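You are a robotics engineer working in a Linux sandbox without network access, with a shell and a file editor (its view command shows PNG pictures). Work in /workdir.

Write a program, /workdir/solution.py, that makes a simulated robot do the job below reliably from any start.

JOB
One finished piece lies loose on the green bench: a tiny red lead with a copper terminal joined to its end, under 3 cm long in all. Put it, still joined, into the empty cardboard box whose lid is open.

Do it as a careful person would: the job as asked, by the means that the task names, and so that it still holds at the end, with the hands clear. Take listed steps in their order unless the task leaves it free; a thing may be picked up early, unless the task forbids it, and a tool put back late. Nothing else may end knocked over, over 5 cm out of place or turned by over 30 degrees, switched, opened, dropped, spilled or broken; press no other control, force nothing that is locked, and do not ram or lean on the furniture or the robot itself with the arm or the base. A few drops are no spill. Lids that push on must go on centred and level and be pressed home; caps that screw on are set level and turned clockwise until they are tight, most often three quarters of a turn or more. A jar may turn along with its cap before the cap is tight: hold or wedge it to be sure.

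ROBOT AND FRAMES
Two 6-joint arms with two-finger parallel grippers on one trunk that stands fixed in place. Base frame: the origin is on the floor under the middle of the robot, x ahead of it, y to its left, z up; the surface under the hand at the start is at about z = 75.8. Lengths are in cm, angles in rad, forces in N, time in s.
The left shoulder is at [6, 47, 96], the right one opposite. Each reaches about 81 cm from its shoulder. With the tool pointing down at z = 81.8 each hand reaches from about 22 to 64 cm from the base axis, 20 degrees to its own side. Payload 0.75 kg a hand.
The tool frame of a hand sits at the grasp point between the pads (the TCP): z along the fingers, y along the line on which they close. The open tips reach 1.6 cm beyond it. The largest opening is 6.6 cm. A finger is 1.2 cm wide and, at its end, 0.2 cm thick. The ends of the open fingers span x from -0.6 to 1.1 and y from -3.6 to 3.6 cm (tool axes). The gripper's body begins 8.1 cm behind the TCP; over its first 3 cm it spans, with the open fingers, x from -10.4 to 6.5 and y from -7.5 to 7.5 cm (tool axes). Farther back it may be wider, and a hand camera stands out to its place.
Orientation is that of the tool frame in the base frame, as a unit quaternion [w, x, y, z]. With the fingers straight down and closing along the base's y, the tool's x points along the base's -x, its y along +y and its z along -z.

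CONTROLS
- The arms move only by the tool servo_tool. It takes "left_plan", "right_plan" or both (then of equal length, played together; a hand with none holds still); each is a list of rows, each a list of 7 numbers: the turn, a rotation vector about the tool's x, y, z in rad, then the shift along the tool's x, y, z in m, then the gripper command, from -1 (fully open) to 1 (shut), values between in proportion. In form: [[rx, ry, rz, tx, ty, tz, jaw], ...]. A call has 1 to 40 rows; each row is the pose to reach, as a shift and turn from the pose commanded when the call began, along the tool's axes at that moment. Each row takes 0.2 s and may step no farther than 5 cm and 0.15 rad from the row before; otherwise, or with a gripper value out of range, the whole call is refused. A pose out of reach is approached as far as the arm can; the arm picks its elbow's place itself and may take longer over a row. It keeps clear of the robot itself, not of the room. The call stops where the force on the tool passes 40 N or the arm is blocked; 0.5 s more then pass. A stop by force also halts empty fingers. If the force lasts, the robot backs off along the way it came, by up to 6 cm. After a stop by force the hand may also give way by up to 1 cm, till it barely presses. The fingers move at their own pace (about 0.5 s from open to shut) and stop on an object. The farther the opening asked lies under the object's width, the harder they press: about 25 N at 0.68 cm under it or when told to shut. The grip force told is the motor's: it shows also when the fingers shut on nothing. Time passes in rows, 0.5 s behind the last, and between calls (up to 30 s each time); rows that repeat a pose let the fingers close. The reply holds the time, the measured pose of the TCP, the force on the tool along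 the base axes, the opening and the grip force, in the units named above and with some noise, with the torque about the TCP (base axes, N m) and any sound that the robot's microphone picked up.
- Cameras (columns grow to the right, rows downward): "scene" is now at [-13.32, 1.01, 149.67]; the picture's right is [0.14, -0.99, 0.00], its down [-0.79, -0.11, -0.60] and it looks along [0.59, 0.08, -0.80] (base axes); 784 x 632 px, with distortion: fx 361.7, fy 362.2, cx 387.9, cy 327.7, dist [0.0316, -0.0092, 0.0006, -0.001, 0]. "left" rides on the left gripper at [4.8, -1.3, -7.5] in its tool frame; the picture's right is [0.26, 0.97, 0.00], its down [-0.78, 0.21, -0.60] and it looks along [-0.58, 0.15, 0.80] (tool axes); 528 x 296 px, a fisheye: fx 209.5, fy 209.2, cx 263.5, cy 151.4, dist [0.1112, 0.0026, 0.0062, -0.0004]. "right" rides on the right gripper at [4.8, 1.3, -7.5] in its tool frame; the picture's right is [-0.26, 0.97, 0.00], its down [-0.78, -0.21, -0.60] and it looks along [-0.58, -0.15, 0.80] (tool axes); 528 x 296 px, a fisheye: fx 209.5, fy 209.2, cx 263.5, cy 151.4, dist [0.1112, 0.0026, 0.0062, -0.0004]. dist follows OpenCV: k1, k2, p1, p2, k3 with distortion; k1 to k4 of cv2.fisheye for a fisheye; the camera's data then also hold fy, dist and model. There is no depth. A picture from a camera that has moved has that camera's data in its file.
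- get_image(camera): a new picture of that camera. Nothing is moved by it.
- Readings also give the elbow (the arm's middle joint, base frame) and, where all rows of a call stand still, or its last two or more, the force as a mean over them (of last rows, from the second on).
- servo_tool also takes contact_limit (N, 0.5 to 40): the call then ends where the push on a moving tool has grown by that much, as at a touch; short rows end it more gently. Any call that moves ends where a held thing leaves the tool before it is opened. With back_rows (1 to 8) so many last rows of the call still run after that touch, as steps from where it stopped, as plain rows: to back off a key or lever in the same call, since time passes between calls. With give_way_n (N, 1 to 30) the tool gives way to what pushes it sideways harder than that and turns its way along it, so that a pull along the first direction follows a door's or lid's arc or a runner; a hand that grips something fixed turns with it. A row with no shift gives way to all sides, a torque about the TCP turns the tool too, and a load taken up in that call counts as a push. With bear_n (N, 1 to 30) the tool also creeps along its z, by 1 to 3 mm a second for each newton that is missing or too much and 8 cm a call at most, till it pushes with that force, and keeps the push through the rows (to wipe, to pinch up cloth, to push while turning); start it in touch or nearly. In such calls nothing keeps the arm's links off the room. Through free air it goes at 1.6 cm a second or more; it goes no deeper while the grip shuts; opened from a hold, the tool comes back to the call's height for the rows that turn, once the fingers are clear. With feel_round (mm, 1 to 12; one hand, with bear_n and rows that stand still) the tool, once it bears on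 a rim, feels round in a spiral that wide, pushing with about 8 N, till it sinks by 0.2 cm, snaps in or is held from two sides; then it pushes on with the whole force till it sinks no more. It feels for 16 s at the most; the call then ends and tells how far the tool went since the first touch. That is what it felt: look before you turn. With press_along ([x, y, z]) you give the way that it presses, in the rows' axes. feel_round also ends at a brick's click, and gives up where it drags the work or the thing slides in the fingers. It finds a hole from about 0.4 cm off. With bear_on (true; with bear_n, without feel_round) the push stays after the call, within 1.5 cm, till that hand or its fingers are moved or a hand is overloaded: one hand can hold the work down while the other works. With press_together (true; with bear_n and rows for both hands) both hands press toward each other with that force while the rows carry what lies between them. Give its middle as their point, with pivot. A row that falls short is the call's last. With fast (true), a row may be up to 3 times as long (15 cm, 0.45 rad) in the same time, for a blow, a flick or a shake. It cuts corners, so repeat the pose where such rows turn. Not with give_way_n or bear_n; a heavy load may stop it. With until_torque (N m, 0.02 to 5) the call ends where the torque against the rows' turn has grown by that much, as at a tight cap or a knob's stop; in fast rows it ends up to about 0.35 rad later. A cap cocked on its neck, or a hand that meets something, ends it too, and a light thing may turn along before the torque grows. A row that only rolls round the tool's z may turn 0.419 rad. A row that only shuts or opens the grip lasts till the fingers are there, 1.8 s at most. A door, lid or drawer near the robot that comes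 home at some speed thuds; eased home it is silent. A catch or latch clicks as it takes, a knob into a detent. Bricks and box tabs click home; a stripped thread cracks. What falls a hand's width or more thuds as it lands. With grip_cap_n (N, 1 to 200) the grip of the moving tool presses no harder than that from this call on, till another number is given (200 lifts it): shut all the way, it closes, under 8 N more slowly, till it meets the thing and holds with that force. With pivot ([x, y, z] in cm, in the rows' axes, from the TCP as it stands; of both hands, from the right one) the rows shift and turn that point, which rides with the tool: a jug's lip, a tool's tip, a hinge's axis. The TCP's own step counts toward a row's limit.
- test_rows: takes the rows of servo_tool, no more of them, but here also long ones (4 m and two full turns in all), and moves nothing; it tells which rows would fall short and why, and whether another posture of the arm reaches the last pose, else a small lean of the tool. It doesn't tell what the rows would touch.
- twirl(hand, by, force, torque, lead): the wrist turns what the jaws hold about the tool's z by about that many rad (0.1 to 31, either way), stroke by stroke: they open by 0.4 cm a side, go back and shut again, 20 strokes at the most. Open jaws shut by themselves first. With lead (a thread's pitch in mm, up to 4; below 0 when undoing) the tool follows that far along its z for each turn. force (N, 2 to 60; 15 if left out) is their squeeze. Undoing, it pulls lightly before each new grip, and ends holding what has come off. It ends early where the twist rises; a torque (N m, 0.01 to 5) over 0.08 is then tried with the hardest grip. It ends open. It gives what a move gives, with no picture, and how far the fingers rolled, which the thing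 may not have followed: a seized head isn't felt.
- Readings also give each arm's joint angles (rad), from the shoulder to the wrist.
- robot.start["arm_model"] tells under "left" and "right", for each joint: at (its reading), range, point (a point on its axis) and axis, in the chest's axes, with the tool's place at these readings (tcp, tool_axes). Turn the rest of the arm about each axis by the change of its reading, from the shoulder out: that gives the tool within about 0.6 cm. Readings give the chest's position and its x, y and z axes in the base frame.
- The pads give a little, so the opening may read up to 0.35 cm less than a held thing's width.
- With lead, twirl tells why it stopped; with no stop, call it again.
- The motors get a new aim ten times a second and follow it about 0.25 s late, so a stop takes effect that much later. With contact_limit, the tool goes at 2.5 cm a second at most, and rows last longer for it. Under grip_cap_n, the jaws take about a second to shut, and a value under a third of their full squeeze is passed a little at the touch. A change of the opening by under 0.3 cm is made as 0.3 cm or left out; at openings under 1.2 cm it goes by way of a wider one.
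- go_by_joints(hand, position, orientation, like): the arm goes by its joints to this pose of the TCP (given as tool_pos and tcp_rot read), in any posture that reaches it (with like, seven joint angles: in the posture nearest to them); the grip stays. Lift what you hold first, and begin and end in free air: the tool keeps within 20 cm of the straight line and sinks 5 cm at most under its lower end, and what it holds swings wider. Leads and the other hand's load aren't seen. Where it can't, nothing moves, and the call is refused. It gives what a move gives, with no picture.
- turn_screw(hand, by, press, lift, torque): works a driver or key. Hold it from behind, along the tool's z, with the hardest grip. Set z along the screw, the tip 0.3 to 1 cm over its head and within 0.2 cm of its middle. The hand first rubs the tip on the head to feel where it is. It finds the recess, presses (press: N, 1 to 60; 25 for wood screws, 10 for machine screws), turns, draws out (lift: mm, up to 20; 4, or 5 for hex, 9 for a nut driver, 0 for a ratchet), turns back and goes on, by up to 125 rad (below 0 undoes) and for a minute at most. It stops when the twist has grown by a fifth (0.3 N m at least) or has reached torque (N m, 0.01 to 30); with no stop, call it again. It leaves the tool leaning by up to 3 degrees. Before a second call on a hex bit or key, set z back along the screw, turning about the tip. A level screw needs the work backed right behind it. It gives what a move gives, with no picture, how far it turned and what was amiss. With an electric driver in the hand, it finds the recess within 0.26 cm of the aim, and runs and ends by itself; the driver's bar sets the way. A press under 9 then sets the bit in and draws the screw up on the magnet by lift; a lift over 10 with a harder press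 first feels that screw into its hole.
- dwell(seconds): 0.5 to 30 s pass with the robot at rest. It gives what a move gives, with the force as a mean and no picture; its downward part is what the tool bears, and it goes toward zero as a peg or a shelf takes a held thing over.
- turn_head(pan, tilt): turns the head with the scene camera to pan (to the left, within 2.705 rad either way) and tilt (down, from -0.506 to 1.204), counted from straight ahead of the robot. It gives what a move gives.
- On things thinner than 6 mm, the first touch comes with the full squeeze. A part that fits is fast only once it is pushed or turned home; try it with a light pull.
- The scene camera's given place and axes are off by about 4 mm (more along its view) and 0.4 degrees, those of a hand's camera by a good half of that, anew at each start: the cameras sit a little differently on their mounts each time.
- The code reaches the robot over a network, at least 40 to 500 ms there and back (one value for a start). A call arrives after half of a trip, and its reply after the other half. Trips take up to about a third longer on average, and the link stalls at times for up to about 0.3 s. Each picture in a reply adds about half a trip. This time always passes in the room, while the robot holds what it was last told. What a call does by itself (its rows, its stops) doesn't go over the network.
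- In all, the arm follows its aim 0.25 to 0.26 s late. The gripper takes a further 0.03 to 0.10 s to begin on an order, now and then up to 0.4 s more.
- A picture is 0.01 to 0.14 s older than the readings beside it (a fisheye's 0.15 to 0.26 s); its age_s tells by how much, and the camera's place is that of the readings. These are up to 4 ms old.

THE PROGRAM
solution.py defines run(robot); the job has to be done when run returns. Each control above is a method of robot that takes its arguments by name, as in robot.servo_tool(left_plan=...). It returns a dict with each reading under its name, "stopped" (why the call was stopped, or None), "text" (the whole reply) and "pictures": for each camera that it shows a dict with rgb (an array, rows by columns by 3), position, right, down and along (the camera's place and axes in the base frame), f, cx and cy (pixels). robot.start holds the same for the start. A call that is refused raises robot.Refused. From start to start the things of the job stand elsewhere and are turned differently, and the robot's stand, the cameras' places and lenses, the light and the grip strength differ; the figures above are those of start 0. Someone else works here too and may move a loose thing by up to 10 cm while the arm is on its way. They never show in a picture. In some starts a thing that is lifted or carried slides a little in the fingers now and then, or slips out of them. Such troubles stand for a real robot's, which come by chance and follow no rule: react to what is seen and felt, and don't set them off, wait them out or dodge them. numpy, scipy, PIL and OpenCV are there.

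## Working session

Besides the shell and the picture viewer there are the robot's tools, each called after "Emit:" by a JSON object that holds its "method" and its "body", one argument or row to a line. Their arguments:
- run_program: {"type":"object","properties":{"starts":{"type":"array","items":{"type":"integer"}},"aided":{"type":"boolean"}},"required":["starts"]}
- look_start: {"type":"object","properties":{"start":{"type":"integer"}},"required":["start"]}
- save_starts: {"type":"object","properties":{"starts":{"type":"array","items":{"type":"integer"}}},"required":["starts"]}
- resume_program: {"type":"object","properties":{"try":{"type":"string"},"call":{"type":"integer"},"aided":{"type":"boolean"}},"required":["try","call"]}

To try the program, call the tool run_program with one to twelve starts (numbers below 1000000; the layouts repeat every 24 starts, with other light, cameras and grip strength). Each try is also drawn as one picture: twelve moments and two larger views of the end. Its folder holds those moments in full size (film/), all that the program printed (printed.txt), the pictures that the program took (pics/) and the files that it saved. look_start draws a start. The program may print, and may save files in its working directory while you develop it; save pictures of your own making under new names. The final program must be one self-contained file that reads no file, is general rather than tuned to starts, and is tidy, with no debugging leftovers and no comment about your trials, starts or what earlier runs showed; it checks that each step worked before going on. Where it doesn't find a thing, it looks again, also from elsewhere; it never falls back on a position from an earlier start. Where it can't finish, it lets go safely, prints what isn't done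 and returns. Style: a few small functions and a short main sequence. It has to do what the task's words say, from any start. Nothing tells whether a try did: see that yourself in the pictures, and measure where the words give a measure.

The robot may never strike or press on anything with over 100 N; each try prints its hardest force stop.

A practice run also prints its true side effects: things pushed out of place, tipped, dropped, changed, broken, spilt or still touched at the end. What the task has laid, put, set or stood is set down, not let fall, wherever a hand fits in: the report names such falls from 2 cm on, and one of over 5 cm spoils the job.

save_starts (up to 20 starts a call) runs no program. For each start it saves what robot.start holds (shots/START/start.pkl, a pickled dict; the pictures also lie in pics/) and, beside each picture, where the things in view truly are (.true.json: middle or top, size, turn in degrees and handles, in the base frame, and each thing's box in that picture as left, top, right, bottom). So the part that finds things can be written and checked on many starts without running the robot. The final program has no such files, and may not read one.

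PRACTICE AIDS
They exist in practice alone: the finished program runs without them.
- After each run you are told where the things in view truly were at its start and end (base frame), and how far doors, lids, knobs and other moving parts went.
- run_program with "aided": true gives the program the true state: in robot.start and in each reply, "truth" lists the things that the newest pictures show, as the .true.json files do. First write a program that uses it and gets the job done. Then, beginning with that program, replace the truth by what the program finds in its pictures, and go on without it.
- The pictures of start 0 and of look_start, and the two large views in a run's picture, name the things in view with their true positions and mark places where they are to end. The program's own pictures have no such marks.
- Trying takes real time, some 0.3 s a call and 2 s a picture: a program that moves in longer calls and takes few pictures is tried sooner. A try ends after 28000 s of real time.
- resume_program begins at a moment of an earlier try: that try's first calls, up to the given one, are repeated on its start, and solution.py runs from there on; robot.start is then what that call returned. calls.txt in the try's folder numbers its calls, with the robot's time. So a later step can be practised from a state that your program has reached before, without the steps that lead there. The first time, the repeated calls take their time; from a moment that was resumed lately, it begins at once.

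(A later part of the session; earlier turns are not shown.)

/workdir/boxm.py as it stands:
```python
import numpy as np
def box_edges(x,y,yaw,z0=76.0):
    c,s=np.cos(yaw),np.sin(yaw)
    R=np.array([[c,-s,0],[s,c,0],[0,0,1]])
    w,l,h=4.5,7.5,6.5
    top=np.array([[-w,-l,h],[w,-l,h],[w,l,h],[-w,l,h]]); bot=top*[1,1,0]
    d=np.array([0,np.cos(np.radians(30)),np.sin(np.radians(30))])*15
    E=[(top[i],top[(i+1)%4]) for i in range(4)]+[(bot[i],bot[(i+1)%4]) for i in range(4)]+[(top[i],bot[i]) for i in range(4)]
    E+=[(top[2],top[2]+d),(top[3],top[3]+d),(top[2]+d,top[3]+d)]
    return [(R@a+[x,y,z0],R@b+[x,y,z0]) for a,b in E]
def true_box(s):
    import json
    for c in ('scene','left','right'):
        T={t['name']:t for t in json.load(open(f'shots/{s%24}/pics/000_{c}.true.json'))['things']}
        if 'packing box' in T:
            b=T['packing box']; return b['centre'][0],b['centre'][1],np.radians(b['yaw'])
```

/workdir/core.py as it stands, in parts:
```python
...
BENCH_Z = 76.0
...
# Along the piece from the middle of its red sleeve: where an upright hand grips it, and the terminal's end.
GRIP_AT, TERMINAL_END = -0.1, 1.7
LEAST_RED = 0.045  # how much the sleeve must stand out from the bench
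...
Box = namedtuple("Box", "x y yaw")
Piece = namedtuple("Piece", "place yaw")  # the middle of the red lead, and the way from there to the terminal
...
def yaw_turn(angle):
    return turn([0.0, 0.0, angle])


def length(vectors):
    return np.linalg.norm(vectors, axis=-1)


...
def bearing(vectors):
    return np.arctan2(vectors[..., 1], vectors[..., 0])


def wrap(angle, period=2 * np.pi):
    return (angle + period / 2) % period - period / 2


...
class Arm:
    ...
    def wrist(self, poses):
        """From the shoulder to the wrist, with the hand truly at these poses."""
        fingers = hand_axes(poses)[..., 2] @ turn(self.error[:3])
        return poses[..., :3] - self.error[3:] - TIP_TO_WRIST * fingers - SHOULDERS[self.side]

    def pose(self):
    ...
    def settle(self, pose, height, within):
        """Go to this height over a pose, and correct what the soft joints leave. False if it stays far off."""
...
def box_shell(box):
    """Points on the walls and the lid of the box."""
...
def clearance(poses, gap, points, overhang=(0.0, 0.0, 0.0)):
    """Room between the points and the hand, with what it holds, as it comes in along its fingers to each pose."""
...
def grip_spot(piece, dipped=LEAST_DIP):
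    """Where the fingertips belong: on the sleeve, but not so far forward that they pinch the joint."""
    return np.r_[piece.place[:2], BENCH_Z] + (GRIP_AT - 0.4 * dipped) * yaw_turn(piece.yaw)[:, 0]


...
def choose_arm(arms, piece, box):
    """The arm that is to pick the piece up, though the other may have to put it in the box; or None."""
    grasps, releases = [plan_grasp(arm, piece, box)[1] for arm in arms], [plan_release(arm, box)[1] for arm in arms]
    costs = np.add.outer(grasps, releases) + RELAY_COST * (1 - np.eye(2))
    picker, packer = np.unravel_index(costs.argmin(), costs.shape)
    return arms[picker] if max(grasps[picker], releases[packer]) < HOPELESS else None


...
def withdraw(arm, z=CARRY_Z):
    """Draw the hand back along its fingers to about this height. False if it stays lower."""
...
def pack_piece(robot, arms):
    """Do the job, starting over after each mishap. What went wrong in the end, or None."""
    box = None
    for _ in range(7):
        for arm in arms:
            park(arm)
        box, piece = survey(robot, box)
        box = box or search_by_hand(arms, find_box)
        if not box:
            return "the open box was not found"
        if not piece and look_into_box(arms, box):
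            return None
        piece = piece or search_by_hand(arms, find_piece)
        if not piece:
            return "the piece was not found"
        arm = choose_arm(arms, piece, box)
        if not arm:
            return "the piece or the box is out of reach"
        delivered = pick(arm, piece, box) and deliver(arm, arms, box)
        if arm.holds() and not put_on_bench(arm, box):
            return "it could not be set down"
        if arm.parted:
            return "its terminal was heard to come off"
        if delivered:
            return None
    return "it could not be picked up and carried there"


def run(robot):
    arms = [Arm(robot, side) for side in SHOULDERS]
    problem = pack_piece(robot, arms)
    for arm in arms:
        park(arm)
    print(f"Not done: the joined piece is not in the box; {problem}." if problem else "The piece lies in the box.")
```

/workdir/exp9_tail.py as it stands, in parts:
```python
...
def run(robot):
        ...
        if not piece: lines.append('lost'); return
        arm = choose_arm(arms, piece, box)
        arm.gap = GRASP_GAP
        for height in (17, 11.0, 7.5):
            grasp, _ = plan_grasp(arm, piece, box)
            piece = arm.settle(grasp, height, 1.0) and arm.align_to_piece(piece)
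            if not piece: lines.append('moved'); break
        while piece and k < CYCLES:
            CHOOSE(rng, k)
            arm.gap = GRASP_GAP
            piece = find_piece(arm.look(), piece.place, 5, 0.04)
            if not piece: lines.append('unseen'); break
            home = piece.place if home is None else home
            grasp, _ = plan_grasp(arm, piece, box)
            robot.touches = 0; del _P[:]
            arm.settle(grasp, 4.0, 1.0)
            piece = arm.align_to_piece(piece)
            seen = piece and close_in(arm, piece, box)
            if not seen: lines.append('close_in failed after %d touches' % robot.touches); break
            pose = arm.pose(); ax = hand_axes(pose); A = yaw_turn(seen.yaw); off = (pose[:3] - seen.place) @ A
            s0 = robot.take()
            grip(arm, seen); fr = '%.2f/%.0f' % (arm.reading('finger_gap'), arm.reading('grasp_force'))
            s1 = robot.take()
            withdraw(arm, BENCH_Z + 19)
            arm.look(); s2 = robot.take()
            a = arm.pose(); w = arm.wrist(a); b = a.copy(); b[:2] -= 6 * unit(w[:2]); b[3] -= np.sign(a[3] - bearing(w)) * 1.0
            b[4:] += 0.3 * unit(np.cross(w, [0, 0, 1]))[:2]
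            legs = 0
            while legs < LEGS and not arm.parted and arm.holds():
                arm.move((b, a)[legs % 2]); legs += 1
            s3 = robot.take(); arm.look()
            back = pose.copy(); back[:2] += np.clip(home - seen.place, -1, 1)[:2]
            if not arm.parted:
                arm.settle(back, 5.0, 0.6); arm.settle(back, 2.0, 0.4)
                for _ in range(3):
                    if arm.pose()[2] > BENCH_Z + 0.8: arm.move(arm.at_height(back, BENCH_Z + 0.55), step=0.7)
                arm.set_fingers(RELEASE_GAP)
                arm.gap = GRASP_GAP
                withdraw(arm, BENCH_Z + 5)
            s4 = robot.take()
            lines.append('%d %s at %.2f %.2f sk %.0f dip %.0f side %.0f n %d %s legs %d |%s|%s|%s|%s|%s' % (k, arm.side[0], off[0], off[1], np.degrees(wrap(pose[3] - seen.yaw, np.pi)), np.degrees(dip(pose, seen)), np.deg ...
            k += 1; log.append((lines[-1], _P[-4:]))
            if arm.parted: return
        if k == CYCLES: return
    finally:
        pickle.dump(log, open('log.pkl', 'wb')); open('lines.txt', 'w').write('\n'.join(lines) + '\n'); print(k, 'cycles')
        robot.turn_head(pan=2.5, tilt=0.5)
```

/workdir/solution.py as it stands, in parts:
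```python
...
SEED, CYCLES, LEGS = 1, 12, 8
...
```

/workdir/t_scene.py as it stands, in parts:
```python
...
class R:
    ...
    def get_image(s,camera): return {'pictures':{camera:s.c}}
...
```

```bash
cd /workdir && cat runs/034_*/lines.txt | grep -E "pop|STOP" | cut -c1-200; cat runs/034_*/lines.txt | awk '$3=="sk"{printf "%s/%s/%s ", $4,$6,$8}'; echo; cat > t21.py <<'E'
import numpy as np
from core import *
np.set_printoptions(suppress=True, precision=1, linewidth=200)
for name,box,piece in (('20',Box(54.2,3.3,np.radians(-36)),Piece(np.array([44.7,-2.1,76.2]),np.radians(139))),('9',Box(38.1,6.7,np.radians(7)),Piece(np.array([33.1,-4.9,76.2]),np.radians(180)))):
    shell=box_shell(box)
    for skew in (0,7,14):
        print(name,'skew',skew,'rows side 0,5,10,15,20; cols dip 5..30')
        for side in (0,5,10,15,20):
            yaw=piece.yaw+np.radians(skew); A=yaw_turn(yaw); P=[]
            for d in range(5,31,5):
                ax=A[:,1]*np.radians(d)-A[:,0]*np.radians(side)
                P.append(np.r_[grip_spot(piece,np.radians(d)),yaw+np.pi,ax[:2]])
            print('  ',side,clearance(np.array(P),2.0,shell))
E
python t21.py
```

```text
8 r sk -2 dip 20 side 8 [0.15/0.03 *-0.03/-0.03] d -0.28 -0.11 -0.04 0.29/9 tilt 89>89 z 79.2 |-|pop,snap|-|-|-
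7 r sk 5 dip 25 side -5 [0.11/-0.08 *-0.12/-0.24 0.12/-0.11 *-0.02/-0.18] d -0.18 0.01 -0.02 0.27/9 tilt 87>90 z 76.2 |-|pop|-|-|-
1/20/-7 -4/21/8 5/19/-5 -5/23/8 -4/20/-3 -8/19/-3 4/17/-6 6/18/-9 -8/18/8 4/22/4 -2/20/8 -4/24/8 4/24/4 -2/19/6 10/20/4 2/20/-5 10/20/3 1/22/-5 -2/20/8 1/23/-8 3/22/-5 -4/23/-5 2/22/-6 1/22/-4 -4/21/7 4/25/-7 5/23/-5 -7/21/-4 1/17/-6 -5/19/-5 -1/22/-4 3/25/-4 4/23/-5 3/17/7 -0/24/7 4/23/4 -9/17/8 1/23/6 -6/24/-5 1/23/7 3/21/-6 2/20/7 10/22/4 -3/18/6 -3/19/6 5/20/3 -0/21/-4 5/25/-5 
20 skew 0 rows side 0,5,10,15,20; cols dip 5..30
   0 [-1.3 -1.3 -1.3 -1.3 -0.7 -0.5]
   5 [-0.7 -0.7 -0.7 -0.7 -0.6 -0.1]
   10 [-0.1 -0.1 -0.1 -0.   0.   0.1]
   15 [0.5 0.5 0.6 0.6 0.7 0.7]
   20 [1.2 1.2 1.2 1.2 1.3 1.3]
20 skew 7 rows side 0,5,10,15,20; cols dip 5..30
   0 [-1.3 -1.3 -1.3 -1.  -0.4 -0.1]
   5 [-0.7 -0.7 -0.6 -0.6 -0.4  0.1]
   10 [-0.1 -0.  -0.   0.   0.1  0.3]
   15 [0.5 0.6 0.6 0.7 0.7 0.9]
   20 [1.2 1.2 1.2 1.3 1.3 1.4]
20 skew 14 rows side 0,5,10,15,20; cols dip 5..30
   0 [-1.3 -1.3 -1.2 -0.6 -0.2  0.2]
   5 [-0.9 -0.7 -0.6 -0.6 -0.   0.3]
   10 [-0.2 -0.2 -0.   0.1  0.2  0.6]
   15 [0.3 0.5 0.5 0.7 0.8 1.1]
   20 [0.9 1.1 1.2 1.3 1.4 1.4]
9 skew 0 rows side 0,5,10,15,20; cols dip 5..30
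   0 [-0.1 -0.1 -0.   0.5  1.1  1.6]
   5 [0.5 0.6 0.6 0.9 1.4 1.9]
   10 [1.2 1.2 1.3 1.5 1.9 2.3]
   15 [1.8 1.9 1.9 2.1 2.4 2.8]
   20 [2.4 2.5 2.6 2.7 2.9 3. ]
9 skew 7 rows side 0,5,10,15,20; cols dip 5..30
   0 [-0.3 -0.2  0.4  0.9  1.5  2. ]
   5 [0.3 0.4 0.7 1.2 1.7 2.3]
   10 [1.  1.1 1.3 1.7 2.1 2.6]
   15 [1.6 1.7 1.9 2.2 2.6 2.9]
   20 [2.3 2.3 2.5 2.8 3.  3.1]
9 skew 14 rows side 0,5,10,15,20; cols dip 5..30
   0 [-0.4  0.2  0.8  1.4  2.   2.3]
   5 [0.1 0.3 0.9 1.5 2.1 2.6]
   10 [0.7 0.9 1.3 1.9 2.4 2.8]
   15 [1.4 1.6 1.9 2.3 2.8 3. ]
   20 [2.  2.2 2.5 2.8 3.1 3.2]
```

```bash
cd /workdir && python - <<'E'
s=open('core.py').read()
s=s.replace("GRIP_AT, TERMINAL_END = -0.1, 1.7","GRIP_AT, TERMINAL_END = -0.24, 1.7").replace("(GRIP_AT - 0.4 * dipped)","(GRIP_AT - 0.2 * dipped)")
open('core.py','w').write(s)
t=open('exp9_tail.py').read()
t=t.replace("def run(robot):\n    global GRIP_AT\n",'''_C = {}; _plan = plan_grasp
def plan_grasp(arm, piece, box):
    g, c = _plan(arm, piece, box)
    if not _C: return g, c
    A = yaw_turn(piece.yaw + _C['skew']); t = g.copy(); ahead = bearing(arm.wrist(g))
    t[3] = ahead + wrap(piece.yaw + _C['skew'] + (0 if _C['flip'] else np.pi) - ahead)
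    t[4:] = _C['dip'] * A[:2, 1] + _C['side'] * A[:2, 0]
    if length(arm.wrist(t)) > 58.5: t[4:] = _C['dip'] * A[:2, 1] - _C['side'] * A[:2, 0]
    ok = length(arm.wrist(t)) < 58.8 and clearance(t[None], 2, box_shell(box))[0] > 1.0 and abs(t[3] - ahead) < 2.75
    _C['used'] = _C['name'] if ok else 'planned'
    return (t, c) if ok else (g, c)

def run(robot):
    global GRIP_AT
''')
t=t.replace("        arm = choose_arm(arms, piece, box)\n","        _C.clear(); arm = choose_arm(arms, piece, box); flip = FLIP(piece, box); CHOOSE(rng, k, flip)\n")
t=t.replace("            CHOOSE(rng, k)\n","            CHOOSE(rng, k, flip)\n")
t=t.replace("withdraw(arm, BENCH_Z + 19)","withdraw(arm, BENCH_Z + (19 if flip else 5))")
t=t.replace("while legs < LEGS and","while legs < LEGS * flip and")
t=t.replace("back = pose.copy();","back = pose.copy(); back[3] += np.clip(wrap(home_yaw - pose[3], np.pi), -0.3, 0.3);")
t=t.replace("            home = piece.place if home is None else home\n","            if home is None: home, home_yaw = piece.place, piece.yaw\n")
t=t.replace("s0, s1, s2, s3, s4))\n","s0, s1, s2, s3, s4) + ' ' + _C['used'])\n")
t=t.replace("arm.settle(back, 5.0, 0.6); arm.settle","flip and arm.settle(back, 5.0, 0.6); arm.settle")
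t=t.replace("        robot.turn_head(pan=2.5, tilt=0.5)\n","        robot.turn_head(pan=-2.5, tilt=0.0); robot.get_image(camera='scene')\n")
open('exp10_tail.py','w').write(t)
open('plan10.py','w').write('''SEED, CYCLES, LEGS = 2, 18, 2
def FLIP(piece, box):
    return abs(wrap(box.yaw - np.radians(-161))) < 0.1 or length(np.array(box[:2]) - FLIP8) < 2
FLIP8 = %s
def CHOOSE(rng, k, flip):
    sign = rng.choice([-1, 1]); r = np.radians
    if flip: _C.update(name='flip', flip=True, skew=rng.uniform(-0.05, 0.05), dip=r(rng.uniform(5, 14)), side=0.0)
    else:
        name = ('steep', 'skewed', 'sideways')[k %% 3]
        sk, dp, sd = {'steep': (0, 27, 0), 'skewed': (14, 23, 0), 'sideways': (0, 9, 13)}[name]
        _C.update(name=name, flip=False, skew=r(sk * sign), dip=r(dp), side=r(sd * sign))
''' % list(map(float,__import__('boxm').true_box(8)[:2])))
E
cat plan10.py | head -5; cat core.py exp10_tail.py plan10.py > solution.py; python -c "import solution"; python - <<'E'
import os; os.chdir('/workdir'); import sys; sys.path.insert(0,'.')
import boxm,numpy as np
for s in (0,1,7,11,17,18,19,21,8,23): print(s,np.round(boxm.true_box(s),2),end='; ')
E
```

```text
SEED, CYCLES, LEGS = 2, 18, 2
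def FLIP(piece, box):
    return abs(wrap(box.yaw - np.radians(-161))) < 0.1 or length(np.array(box[:2]) - FLIP8) < 2
FLIP8 = [40.5, 1.7]
def CHOOSE(rng, k, flip):
0 [42.7  19.5  -0.21]; 1 [37.4  8.5 -0.1]; 7 [32.8 13.1 -0.7]; 11 [34.4  13.2  -1.54]; 17 [ 3.66e+01  3.20e+00 -2.00e-02]; 18 [40.9   4.8  -1.75]; 19 [45.9   9.8  -2.32]; 21 [31.9  1.1  1.4]; 8 [40.5   1.7  -2.39]; 23 [40.2  10.3  -2.81]; 
```

Emit:
{"method": "run_program", "body": {
  "starts": [512,536,527,551,528,529,535,539,559,563,546,547],
  "aided": true
}}

```text
start 512: the program ran to its end; ended at 990 s after 842 calls; force stops 0; side effects: none; picture: runs/043_start512/film.png
truly, at the start (base frame, cm): packing box middle [40.5, 1.7, 79.2], turned -137.0 degrees; packing box lid middle [50.3, -8.7, 86.4], turned to 150.0 degrees (shut 0.0, open 150.0); power bank middle [35.5, 27.0, 77.1], turned -98.0 degrees; earphone cord middle [46.1, 26.2, 76.1]; joined red lead middle [38.1, -14.9, 76.2], turned 0.0 degrees; earphone jack middle [56.6, 20.0, 76.3], turned -90.0 degrees; used blue glove middle [46.7, 37.0, 81.3]; earphone middle [39.3, 36.2, 76.7], turned -85.0 degrees; teal scrap pail middle [46.4, 37.4, 81.3], turned -90.0 degrees; parts scoop middle [66.0, -25.0, 77.6], turned 0.0 degrees; parts scale middle [67.0, 1.0, 76.9], turned -90.0 degrees
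truly, at the end (base frame, cm): packing box middle [40.5, 1.7, 79.2], turned -137.0 degrees; joined red lead middle [38.7, -12.9, 76.2], turned 90.0 degrees; packing box lid middle [50.3, -8.7, 86.4], turned to 150.0 degrees (shut 0.0, open 150.0); parts scale middle [67.0, 1.0, 76.9], turned -90.0 degrees; tea bottle cap middle [53.3, 50.7, 93.3], turned -162.0 degrees; earphone middle [39.3, 36.2, 76.7], turned -85.0 degrees; used blue glove middle [46.7, 37.0, 81.3]; teal scrap pail middle [46.4, 37.4, 81.3], turned -90.0 degrees; power bank middle [35.5, 27.0, 77.1], turned -98.0 degrees; phone middle [40.6, 49.8, 76.4], turned -102.0 degrees; tea bottle middle [53.3, 50.7, 85.0], turned -162.0 degrees; earphone cord middle [46.1, 26.2, 76.1]; nipper handle middle [37.9, 68.3, 76.5], turned to -0.0 degrees (shut 0.0, open 13.0)
truly, parts that move: packing box lid turns from 0 (shut) to 150 (open) degrees: 150 at the start, 150 to 150 on the way, 150 at the end; nipper handle turns from 0 (shut) to 13 (open) degrees: -0 at the start, -0 to -0 on the way, -0 at the end
18 cycles

start 536: the program ran to its end; ended at 855 s after 728 calls; force stops 0; side effects: lead was pushed out of place; lead came off; lead is still touched; picture: runs/043_start536/film.png
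truly, at the start (base frame, cm): packing box middle [40.5, 1.7, 79.2], turned -137.0 degrees; packing box lid middle [50.3, -8.7, 86.4], turned to 150.0 degrees (shut 0.0, open 150.0); power bank middle [35.5, 27.0, 77.1], turned -98.0 degrees; parts scale tare button middle [58.4, -4.5, 77.9], slid to -0.0 (shut 0.0, open 0.2); parts scoop middle [66.0, -25.0, 77.6], turned 0.0 degrees; earphone cord middle [46.1, 26.2, 76.1]
truly, at the end (base frame, cm): packing box middle [40.5, 1.7, 79.2], turned -137.0 degrees; joined red lead middle [36.0, -14.2, 95.0], turned 35.0 degrees; packing box lid middle [50.3, -8.7, 86.4], turned to 150.0 degrees (shut 0.0, open 150.0); parts scale tare button middle [58.4, -4.5, 77.9], slid to -0.0 (shut 0.0, open 0.2); tea bottle cap middle [53.3, 50.7, 93.3], turned -162.0 degrees; earphone middle [39.3, 36.2, 76.7], turned -85.0 degrees; teal scrap pail middle [46.4, 37.4, 81.3], turned -90.0 degrees; power bank middle [35.5, 27.0, 77.1], turned -98.0 degrees; phone middle [40.6, 49.8, 76.4], turned -102.0 degrees; parts scale middle [67.0, 1.0, 76.9], turned -90.0 degrees; earphone cord middle [46.1, 26.2, 76.1]; nipper handle middle [37.9, 68.3, 76.5], turned to -0.0 degrees (shut 0.0, open 13.0); earphone jack middle [56.6, 20.0, 76.3], turned -90.0 degrees
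truly, parts that move: packing box lid turns from 0 (shut) to 150 (open) degrees: 150 at the start, 150 to 150 on the way, 150 at the end; parts scale tare button slides from 0 (shut) to 2 (open) mm: -0 at the start, -0 to -0 on the way, -0 at the end; nipper handle turns from 0 (shut) to 13 (open) degrees: -0 at the start, -0 to -0 on the way, -0 at the end
14 cycles

start 527: the program ran to its end; ended at 986 s after 870 calls; force stops 0; side effects: none; picture: runs/043_start527/film.png
truly, at the start (base frame, cm): joined copper terminal middle [32.0, -5.0, 76.3], turned 0.0 degrees; packing box middle [40.2, 10.3, 79.2], turned -161.0 degrees; packing box lid middle [44.8, -3.2, 86.4], turned to 150.0 degrees (shut 0.0, open 150.0); joined red lead middle [33.1, -4.9, 76.2], turned 0.0 degrees; parts scale tare button middle [53.4, 5.5, 77.9], slid to -0.0 (shut 0.0, open 0.2); power bank middle [30.5, 37.0, 77.1], turned -98.0 degrees; earphone cord middle [41.1, 36.2, 76.1]; earphone jack middle [51.6, 30.0, 76.3], turned -90.0 degrees; parts scale middle [62.0, 11.0, 76.9], turned -90.0 degrees; used blue glove middle [41.7, 47.0, 81.3]; teal scrap pail middle [41.4, 47.4, 81.3], turned -90.0 degrees; earphone middle [34.3, 46.2, 76.7], turned -85.0 degrees; parts scoop middle [61.0, -15.0, 77.6], turned 0.0 degrees
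truly, at the end (base frame, cm): packing box middle [40.2, 10.3, 79.2], turned -161.0 degrees; joined red lead middle [31.5, -2.8, 76.2], turned 90.0 degrees; packing box lid middle [44.8, -3.2, 86.4], turned to 150.0 degrees (shut 0.0, open 150.0); parts scoop middle [61.0, -15.0, 77.6], turned 0.0 degrees; parts scale middle [62.0, 11.0, 76.9], turned -90.0 degrees; earphone jack middle [51.6, 30.0, 76.3], turned -90.0 degrees; power bank middle [30.5, 37.0, 77.1], turned -98.0 degrees; earphone cord middle [41.1, 36.2, 76.1]
truly, parts that move: packing box lid turns from 0 (shut) to 150 (open) degrees: 150 at the start, 150 to 150 on the way, 150 at the end; parts scale tare button slides from 0 (shut) to 2 (open) mm: -0 at the start, -0 to -0 on the way, -0 at the end
18 cycles

start 551: the program ran to its end; ended at 1268 s after 987 calls; force stops 0; side effects: none; picture: runs/043_start551/film.png
truly, at the start (base frame, cm): packing box middle [40.2, 10.3, 79.2], turned -161.0 degrees; packing box lid middle [44.8, -3.2, 86.4], turned to 150.0 degrees (shut 0.0, open 150.0); joined red lead middle [33.1, -4.9, 76.2], turned 0.0 degrees; parts scale tare button middle [53.4, 5.5, 77.9], slid to -0.0 (shut 0.0, open 0.2); power bank middle [30.5, 37.0, 77.1], turned -98.0 degrees; earphone cord middle [41.1, 36.2, 76.1]; parts scoop middle [61.0, -15.0, 77.6], turned 0.0 degrees; earphone jack middle [51.6, 30.0, 76.3], turned -90.0 degrees; used blue glove middle [41.7, 47.0, 81.3]; teal scrap pail middle [41.4, 47.4, 81.3], turned -90.0 degrees; earphone middle [34.3, 46.2, 76.7], turned -85.0 degrees; parts scale middle [62.0, 11.0, 76.9], turned -90.0 degrees
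truly, at the end (base frame, cm): packing box middle [40.2, 10.3, 79.2], turned -161.0 degrees; joined red lead middle [32.0, -3.8, 76.2], turned -6.0 degrees; packing box lid middle [44.8, -3.2, 86.4], turned to 150.0 degrees (shut 0.0, open 150.0); parts scoop middle [61.0, -15.0, 77.6], turned 0.0 degrees; parts scale middle [62.0, 11.0, 76.9], turned -90.0 degrees; earphone jack middle [51.6, 30.0, 76.3], turned -90.0 degrees; power bank middle [30.5, 37.0, 77.1], turned -98.0 degrees
truly, parts that move: packing box lid turns from 0 (shut) to 150 (open) degrees: 150 at the start, 150 to 150 on the way, 150 at the end; parts scale tare button slides from 0 (shut) to 2 (open) mm: -0 at the start, -0 to -0 on the way, -0 at the end
18 cycles

start 528: the program ran to its end; ended at 835 s after 757 calls; force stops 0; side effects: lead came off; picture: runs/043_start528/film.png
truly, at the start (base frame, cm): joined copper terminal middle [37.0, -5.0, 76.3], turned 0.0 degrees; packing box middle [42.7, 19.5, 79.2], turned -12.0 degrees; packing box lid middle [45.6, 33.5, 86.4], turned to 150.0 degrees (shut 0.0, open 150.0); joined red lead middle [38.1, -4.9, 76.2], turned 0.0 degrees; power bank middle [35.5, 37.0, 77.1], turned -98.0 degrees; earphone cord middle [46.1, 36.2, 76.1]; used blue glove middle [46.7, 47.0, 81.3]; parts scale tare button middle [58.4, 5.5, 77.9], slid to -0.0 (shut 0.0, open 0.2); teal scrap pail middle [46.4, 47.4, 81.3], turned -90.0 degrees; earphone middle [39.3, 46.2, 76.7], turned -85.0 degrees; parts scoop middle [66.0, -15.0, 77.6], turned 0.0 degrees; tea bottle cap middle [53.3, 60.7, 93.3], turned -162.0 degrees; parts scale middle [67.0, 11.0, 76.9], turned -90.0 degrees
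truly, at the end (base frame, cm): joined copper terminal middle [36.3, -5.8, 76.1], turned 112.0 degrees; packing box middle [42.7, 19.5, 79.2], turned -12.0 degrees; joined red lead middle [37.3, -5.3, 76.2], turned 91.0 degrees; parts scale tare button middle [58.4, 5.5, 77.9], slid to -0.0 (shut 0.0, open 0.2); parts scale middle [67.0, 11.0, 76.9], turned -90.0 degrees; packing box lid middle [45.6, 33.5, 86.4], turned to 150.0 degrees (shut 0.0, open 150.0); power bank middle [35.5, 37.0, 77.1], turned -98.0 degrees; earphone cord middle [46.1, 36.2, 76.1]
truly, parts that move: packing box lid turns from 0 (shut) to 150 (open) degrees: 150 at the start, 150 to 150 on the way, 150 at the end; parts scale tare button slides from 0 (shut) to 2 (open) mm: -0 at the start, -0 to -0 on the way, -0 at the end
11 cycles

start 529: the program ran to its end; ended at 562 s after 497 calls; force stops 1, the hardest at 40 N; side effects: lead was pushed out of place; lead came off; picture: runs/043_start529/film.png
truly, at the start (base frame, cm): joined copper terminal middle [32.0, -10.0, 76.3], turned 0.0 degrees; packing box middle [37.4, 8.5, 79.2], turned -6.0 degrees; packing box lid middle [39.0, 22.7, 86.4], turned to 150.0 degrees (shut 0.0, open 150.0); joined red lead middle [33.1, -9.9, 76.2], turned 0.0 degrees; power bank middle [30.5, 32.0, 77.1], turned -98.0 degrees; parts scale tare button middle [53.4, 0.5, 77.9], slid to -0.0 (shut 0.0, open 0.2); earphone cord middle [41.1, 31.2, 76.1]; earphone jack middle [51.6, 25.0, 76.3], turned -90.0 degrees; used blue glove middle [41.7, 42.0, 81.3]; parts scale middle [62.0, 6.0, 76.9], turned -90.0 degrees; teal scrap pail middle [41.4, 42.4, 81.3], turned -90.0 degrees; earphone middle [34.3, 41.2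, 76.7], turned -85.0 degrees; parts scoop middle [61.0, -20.0, 77.6], turned 0.0 degrees
truly, at the end (base frame, cm): joined copper terminal middle [33.1, -9.5, 76.1], turned -165.0 degrees; packing box middle [37.4, 8.5, 79.2], turned -6.0 degrees; joined red lead middle [32.4, -8.5, 76.2], turned -20.0 degrees; parts scoop middle [61.0, -20.0, 77.6], turned 0.0 degrees; used blue glove middle [41.7, 42.0, 81.3]; packing box lid middle [39.0, 22.7, 86.4], turned to 150.0 degrees (shut 0.0, open 150.0); tea bottle cap middle [48.3, 55.7, 93.3], turned -162.0 degrees; power bank middle [30.5, 32.0, 77.1], turned -98.0 degrees; teal scrap pail middle [41.4, 42.4, 81.3], turned -90.0 degrees; earphone middle [34.3, 41.2, 76.7], turned -85.0 degrees; parts scale middle [62.0, 6.0, 76.9], turned -90.0 degrees; phone middle [35.6, 54.8, 76.4], turned -102.0 degrees; earphone cord middle [41.1, 31.2, 76.1]; tea bottle middle [48.3, 55.7, 85.0], turned -162.0 degrees
truly, parts that move: packing box lid turns from 0 (shut) to 150 (open) degrees: 150 at the start, 150 to 150 on the way, 150 at the end; parts scale tare button slides from 0 (shut) to 2 (open) mm: -0 at the start, -0 to -0 on the way, -0 at the end
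10 cycles

start 535: the program ran to its end; ended at 957 s after 728 calls; force stops 0; side effects: none; picture: runs/043_start535/film.png
truly, at the start (base frame, cm): joined copper terminal middle [32.0, -10.0, 76.3], turned 0.0 degrees; packing box middle [32.8, 13.1, 79.2], turned -40.0 degrees; packing box lid middle [41.9, 24.1, 86.4], turned to 150.0 degrees (shut 0.0, open 150.0); power bank middle [30.5, 32.0, 77.1], turned -98.0 degrees; earphone cord middle [41.1, 31.2, 76.1]; used blue glove middle [41.7, 42.0, 81.3]; teal scrap pail middle [41.4, 42.4, 81.3], turned -90.0 degrees; joined red lead middle [33.1, -9.9, 76.2], turned 0.0 degrees; earphone middle [34.3, 41.2, 76.7], turned -85.0 degrees; parts scale tare button middle [53.4, 0.5, 77.9], slid to -0.0 (shut 0.0, open 0.2); tea bottle cap middle [48.3, 55.7, 93.3], turned -162.0 degrees; parts scale middle [62.0, 6.0, 76.9], turned -90.0 degrees; tea bottle middle [48.3, 55.7, 85.0], turned -162.0 degrees; phone middle [35.6, 54.8, 76.4], turned -102.0 degrees
truly, at the end (base frame, cm): joined copper terminal middle [32.1, -8.9, 76.2], turned 91.0 degrees; packing box middle [32.8, 13.1, 79.2], turned -40.0 degrees; joined red lead middle [33.2, -8.8, 76.2], turned 91.0 degrees; parts scale tare button middle [53.4, 0.5, 77.9], slid to -0.0 (shut 0.0, open 0.2); parts scale middle [62.0, 6.0, 76.9], turned -90.0 degrees; packing box lid middle [41.9, 24.1, 86.4], turned to 150.0 degrees (shut 0.0, open 150.0); earphone jack middle [51.6, 25.0, 76.3], turned -90.0 degrees; earphone cord middle [41.1, 31.2, 76.1]
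truly, parts that move: packing box lid turns from 0 (shut) to 150 (open) degrees: 150 at the start, 150 to 150 on the way, 150 at the end; parts scale tare button slides from 0 (shut) to 2 (open) mm: -0 at the start, -0 to -0 on the way, -0 at the end
18 cycles

start 539: the program ran to its end; ended at 178 s after 161 calls; force stops 0; side effects: lead came off; lead is still touched; picture: runs/043_start539/film.png
truly, at the start (base frame, cm): packing box middle [34.4, 13.2, 79.2], turned -89.0 degrees; packing box lid middle [48.7, 13.6, 86.4], turned to 150.0 degrees (shut 0.0, open 150.0); parts scale tare button middle [53.4, -4.5, 77.9], slid to -0.0 (shut 0.0, open 0.2); power bank middle [30.5, 27.0, 77.1], turned -98.0 degrees; earphone cord middle [41.1, 26.2, 76.1]; parts scoop middle [61.0, -25.0, 77.6], turned 0.0 degrees; used blue glove middle [41.7, 37.0, 81.3]; teal scrap pail middle [41.4, 37.4, 81.3], turned -90.0 degrees; earphone middle [34.3, 36.2, 76.7], turned -85.0 degrees; parts scale middle [62.0, 1.0, 76.9], turned -90.0 degrees
truly, at the end (base frame, cm): joined copper terminal middle [31.4, -14.1, 76.1], turned -102.0 degrees; packing box middle [34.4, 13.2, 79.2], turned -89.0 degrees; joined red lead middle [32.5, -15.8, 81.3], turned -86.0 degrees; tea bottle cap middle [48.3, 50.7, 93.3], turned -162.0 degrees; parts scoop middle [61.0, -25.0, 77.6], turned 0.0 degrees; used blue glove middle [41.7, 37.0, 81.3]; teal scrap pail middle [41.4, 37.4, 81.3], turned -90.0 degrees; earphone middle [34.3, 36.2, 76.7], turned -85.0 degrees; packing box lid middle [48.7, 13.6, 86.4], turned to 150.0 degrees (shut 0.0, open 150.0); parts scale middle [62.0, 1.0, 76.9], turned -90.0 degrees; power bank middle [30.5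, 27.0, 77.1], turned -98.0 degrees; phone middle [35.6, 49.8, 76.4], turned -102.0 degrees; tea bottle middle [48.3, 50.7, 85.0], turned -162.0 degrees; earphone cord middle [41.1, 26.2, 76.1]; earphone jack middle [51.6, 20.0, 76.3], turned -90.0 degrees; nipper handle middle [32.9, 68.3, 76.5], turned to -0.0 degrees (shut 0.0, open 13.0)
truly, parts that move: packing box lid turns from 0 (shut) to 150 (open) degrees: 150 at the start, 150 to 150 on the way, 150 at the end; parts scale tare button slides from 0 (shut) to 2 (open) mm: -0 at the start, -0 to -0 on the way, -0 at the end; nipper handle turns from 0 (shut) to 13 (open) degrees: -0 at the start, -0 to -0 on the way, -0 at the end
3 cycles

start 559: the program ran to its end; ended at 1087 s after 801 calls; force stops 0; side effects: none; picture: runs/043_start559/film.png
truly, at the start (base frame, cm): packing box middle [32.8, 13.1, 79.2], turned -40.0 degrees; packing box lid middle [41.9, 24.1, 86.4], turned to 150.0 degrees (shut 0.0, open 150.0); power bank middle [30.5, 32.0, 77.1], turned -98.0 degrees; earphone cord middle [41.1, 31.2, 76.1]; used blue glove middle [41.7, 42.0, 81.3]; parts scale tare button middle [53.4, 0.5, 77.9], slid to -0.0 (shut 0.0, open 0.2); teal scrap pail middle [41.4, 42.4, 81.3], turned -90.0 degrees; earphone middle [34.3, 41.2, 76.7], turned -85.0 degrees; parts scoop middle [61.0, -20.0, 77.6], turned 0.0 degrees
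truly, at the end (base frame, cm): joined copper terminal middle [31.9, -7.9, 76.2], turned -89.0 degrees; packing box middle [32.8, 13.1, 79.2], turned -40.0 degrees; joined red lead middle [33.0, -8.0, 76.2], turned -89.0 degrees; parts scoop middle [61.0, -20.0, 77.6], turned 0.0 degrees; used blue glove middle [41.7, 42.0, 81.3]; tea bottle cap middle [48.3, 55.7, 93.3], turned -162.0 degrees; power bank middle [30.5, 32.0, 77.1], turned -98.0 degrees; teal scrap pail middle [41.4, 42.4, 81.3], turned -90.0 degrees; packing box lid middle [41.9, 24.1, 86.4], turned to 150.0 degrees (shut 0.0, open 150.0); earphone middle [34.3, 41.2, 76.7], turned -85.0 degrees; parts scale middle [62.0, 6.0, 76.9], turned -90.0 degrees; phone middle [35.6, 54.8, 76.4], turned -102.0 degrees; earphone cord middle [41.1, 31.2, 76.1]; tea bottle middle [48.3, 55.7, 85.0], turned -162.0 degrees; earphone jack middle [51.6, 25.0, 76.3], turned -90.0 degrees
truly, parts that move: packing box lid turns from 0 (shut) to 150 (open) degrees: 150 at the start, 150 to 150 on the way, 150 at the end; parts scale tare button slides from 0 (shut) to 2 (open) mm: -0 at the start, -0 to -0 on the way, -0 at the end
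18 cycles

start 563: the program ran to its end; ended at 701 s after 697 calls; force stops 0; side effects: lead was pushed out of place; lead came off; lead is still touched; picture: runs/043_start563/film.png
truly, at the start (base frame, cm): joined copper terminal middle [32.0, -15.0, 76.3], turned 0.0 degrees; packing box middle [34.4, 13.2, 79.2], turned -89.0 degrees; packing box lid middle [48.7, 13.6, 86.4], turned to 150.0 degrees (shut 0.0, open 150.0); joined red lead middle [33.1, -14.9, 76.2], turned 0.0 degrees; power bank middle [30.5, 27.0, 77.1], turned -98.0 degrees; parts scale tare button middle [53.4, -4.5, 77.9], slid to -0.0 (shut 0.0, open 0.2); earphone cord middle [41.1, 26.2, 76.1]; used blue glove middle [41.7, 37.0, 81.3]; teal scrap pail middle [41.4, 37.4, 81.3], turned -90.0 degrees; earphone middle [34.3, 36.2, 76.7], turned -85.0 degrees; parts scoop middle [61.0, -25.0, 77.6], turned 0.0 degrees; parts scale middle [62.0, 1.0, 76.9], turned -90.0 degrees; tea bottle cap middle [48.3, 50.7, 93.3], turned -162.0 degrees
truly, at the end (base frame, cm): joined copper terminal middle [28.9, -12.4, 76.1], turned 156.0 degrees; packing box middle [34.4, 13.2, 79.2], turned -89.0 degrees; joined red lead middle [31.4, -13.3, 80.8], turned -108.0 degrees; parts scale tare button middle [53.4, -4.5, 77.9], slid to -0.0 (shut 0.0, open 0.2); tea bottle cap middle [48.3, 50.7, 93.3], turned -162.0 degrees; parts scoop middle [61.0, -25.0, 77.6], turned 0.0 degrees; used blue glove middle [41.7, 37.0, 81.3]; packing box lid middle [48.7, 13.6, 86.4], turned to 150.0 degrees (shut 0.0, open 150.0); teal scrap pail middle [41.4, 37.4, 81.3], turned -90.0 degrees; earphone middle [34.3, 36.2, 76.7], turned -85.0 degrees; parts scale middle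 [62.0, 1.0, 76.9], turned -90.0 degrees; power bank middle [30.5, 27.0, 77.1], turned -98.0 degrees; phone middle [35.6, 49.8, 76.4], turned -102.0 degrees; tea bottle middle [48.3, 50.7, 85.0], turned -162.0 degrees; earphone cord middle [41.1, 26.2, 76.1]; nipper handle middle [32.9, 68.3, 76.5], turned to -0.0 degrees (shut 0.0, open 13.0)
truly, parts that move: packing box lid turns from 0 (shut) to 150 (open) degrees: 150 at the start, 150 to 150 on the way, 150 at the end; parts scale tare button slides from 0 (shut) to 2 (open) mm: -0 at the start, -0 to -0 on the way, -0 at the end; nipper handle turns from 0 (shut) to 13 (open) degrees: -0 at the start, -0 to -0 on the way, -0 at the end
17 cycles

start 546: the program ran to its end; ended at 402 s after 386 calls; force stops 0; side effects: lead came off; picture: runs/043_start546/film.png
truly, at the start (base frame, cm): packing box middle [40.9, 4.8, 79.2], turned -100.0 degrees; packing box lid middle [55.0, 2.3, 86.4], turned to 150.0 degrees (shut 0.0, open 150.0); power bank middle [30.5, 32.0, 77.1], turned -98.0 degrees; earphone cord middle [41.1, 31.2, 76.1]; used blue glove middle [41.7, 42.0, 81.3]; teal scrap pail middle [41.4, 42.4, 81.3], turned -90.0 degrees; earphone middle [34.3, 41.2, 76.7], turned -85.0 degrees; parts scale middle [62.0, 6.0, 76.9], turned -90.0 degrees; parts scoop middle [61.0, -20.0, 77.6], turned 0.0 degrees
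truly, at the end (base frame, cm): joined copper terminal middle [32.8, -9.6, 76.2], turned 108.0 degrees; packing box middle [40.9, 4.8, 79.2], turned -100.0 degrees; joined red lead middle [33.9, -9.1, 76.2], turned 97.0 degrees; packing box lid middle [55.0, 2.3, 86.4], turned to 150.0 degrees (shut 0.0, open 150.0); parts scoop middle [61.0, -20.0, 77.6], turned 0.0 degrees; used blue glove middle [41.7, 42.0, 81.3]; tea bottle cap middle [48.3, 55.7, 93.3], turned -162.0 degrees; teal scrap pail middle [41.4, 42.4, 81.3], turned -90.0 degrees; power bank middle [30.5, 32.0, 77.1], turned -98.0 degrees; earphone middle [34.3, 41.2, 76.7], turned -85.0 degrees; parts scale middle [62.0, 6.0, 76.9], turned -90.0 degrees; phone middle [35.6, 54.8, 76.4], turned -102.0 degrees; tea bottle middle [48.3, 55.7, 85.0], turned -162.0 degrees; earphone cord middle [41.1, 31.2, 76.1]
truly, parts that move: packing box lid turns from 0 (shut) to 150 (open) degrees: 150 at the start, 150 to 150 on the way, 150 at the end; parts scale tare button slides from 0 (shut) to 2 (open) mm: -0 at the start, -0 to -0 on the way, -0 at the end
8 cycles

start 547: the program ran to its end; ended at 886 s after 825 calls; force stops 1, the hardest at 40 N; side effects: none; picture: runs/043_start547/film.png
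truly, at the start (base frame, cm): packing box middle [45.9, 9.8, 79.2], turned -133.0 degrees; packing box lid middle [56.4, 0.1, 86.4], turned to 150.0 degrees (shut 0.0, open 150.0); power bank middle [35.5, 37.0, 77.1], turned -98.0 degrees; earphone cord middle [46.1, 36.2, 76.1]; parts scoop middle [66.0, -15.0, 77.6], turned 0.0 degrees; used blue glove middle [46.7, 47.0, 81.3]; parts scale middle [67.0, 11.0, 76.9], turned -90.0 degrees; earphone middle [39.3, 46.2, 76.7], turned -85.0 degrees; teal scrap pail middle [46.4, 47.4, 81.3], turned -90.0 degrees
truly, at the end (base frame, cm): joined copper terminal middle [37.1, -6.0, 76.2], turned 1.0 degrees; packing box middle [45.9, 9.8, 79.2], turned -133.0 degrees; joined red lead middle [38.2, -6.0, 76.2], turned 1.0 degrees; packing box lid middle [56.4, 0.1, 86.4], turned to 150.0 degrees (shut 0.0, open 150.0); parts scale tare button middle [58.4, 5.5, 77.9], slid to -0.0 (shut 0.0, open 0.2); parts scale middle [67.0, 11.0, 76.9], turned -90.0 degrees; earphone cord middle [46.1, 36.2, 76.1]
truly, parts that move: packing box lid turns from 0 (shut) to 150 (open) degrees: 150 at the start, 150 to 150 on the way, 150 at the end; parts scale tare button slides from 0 (shut) to 2 (open) mm: -0 at the start, -0 to -0 on the way, -0 at the end
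18 cycles
```

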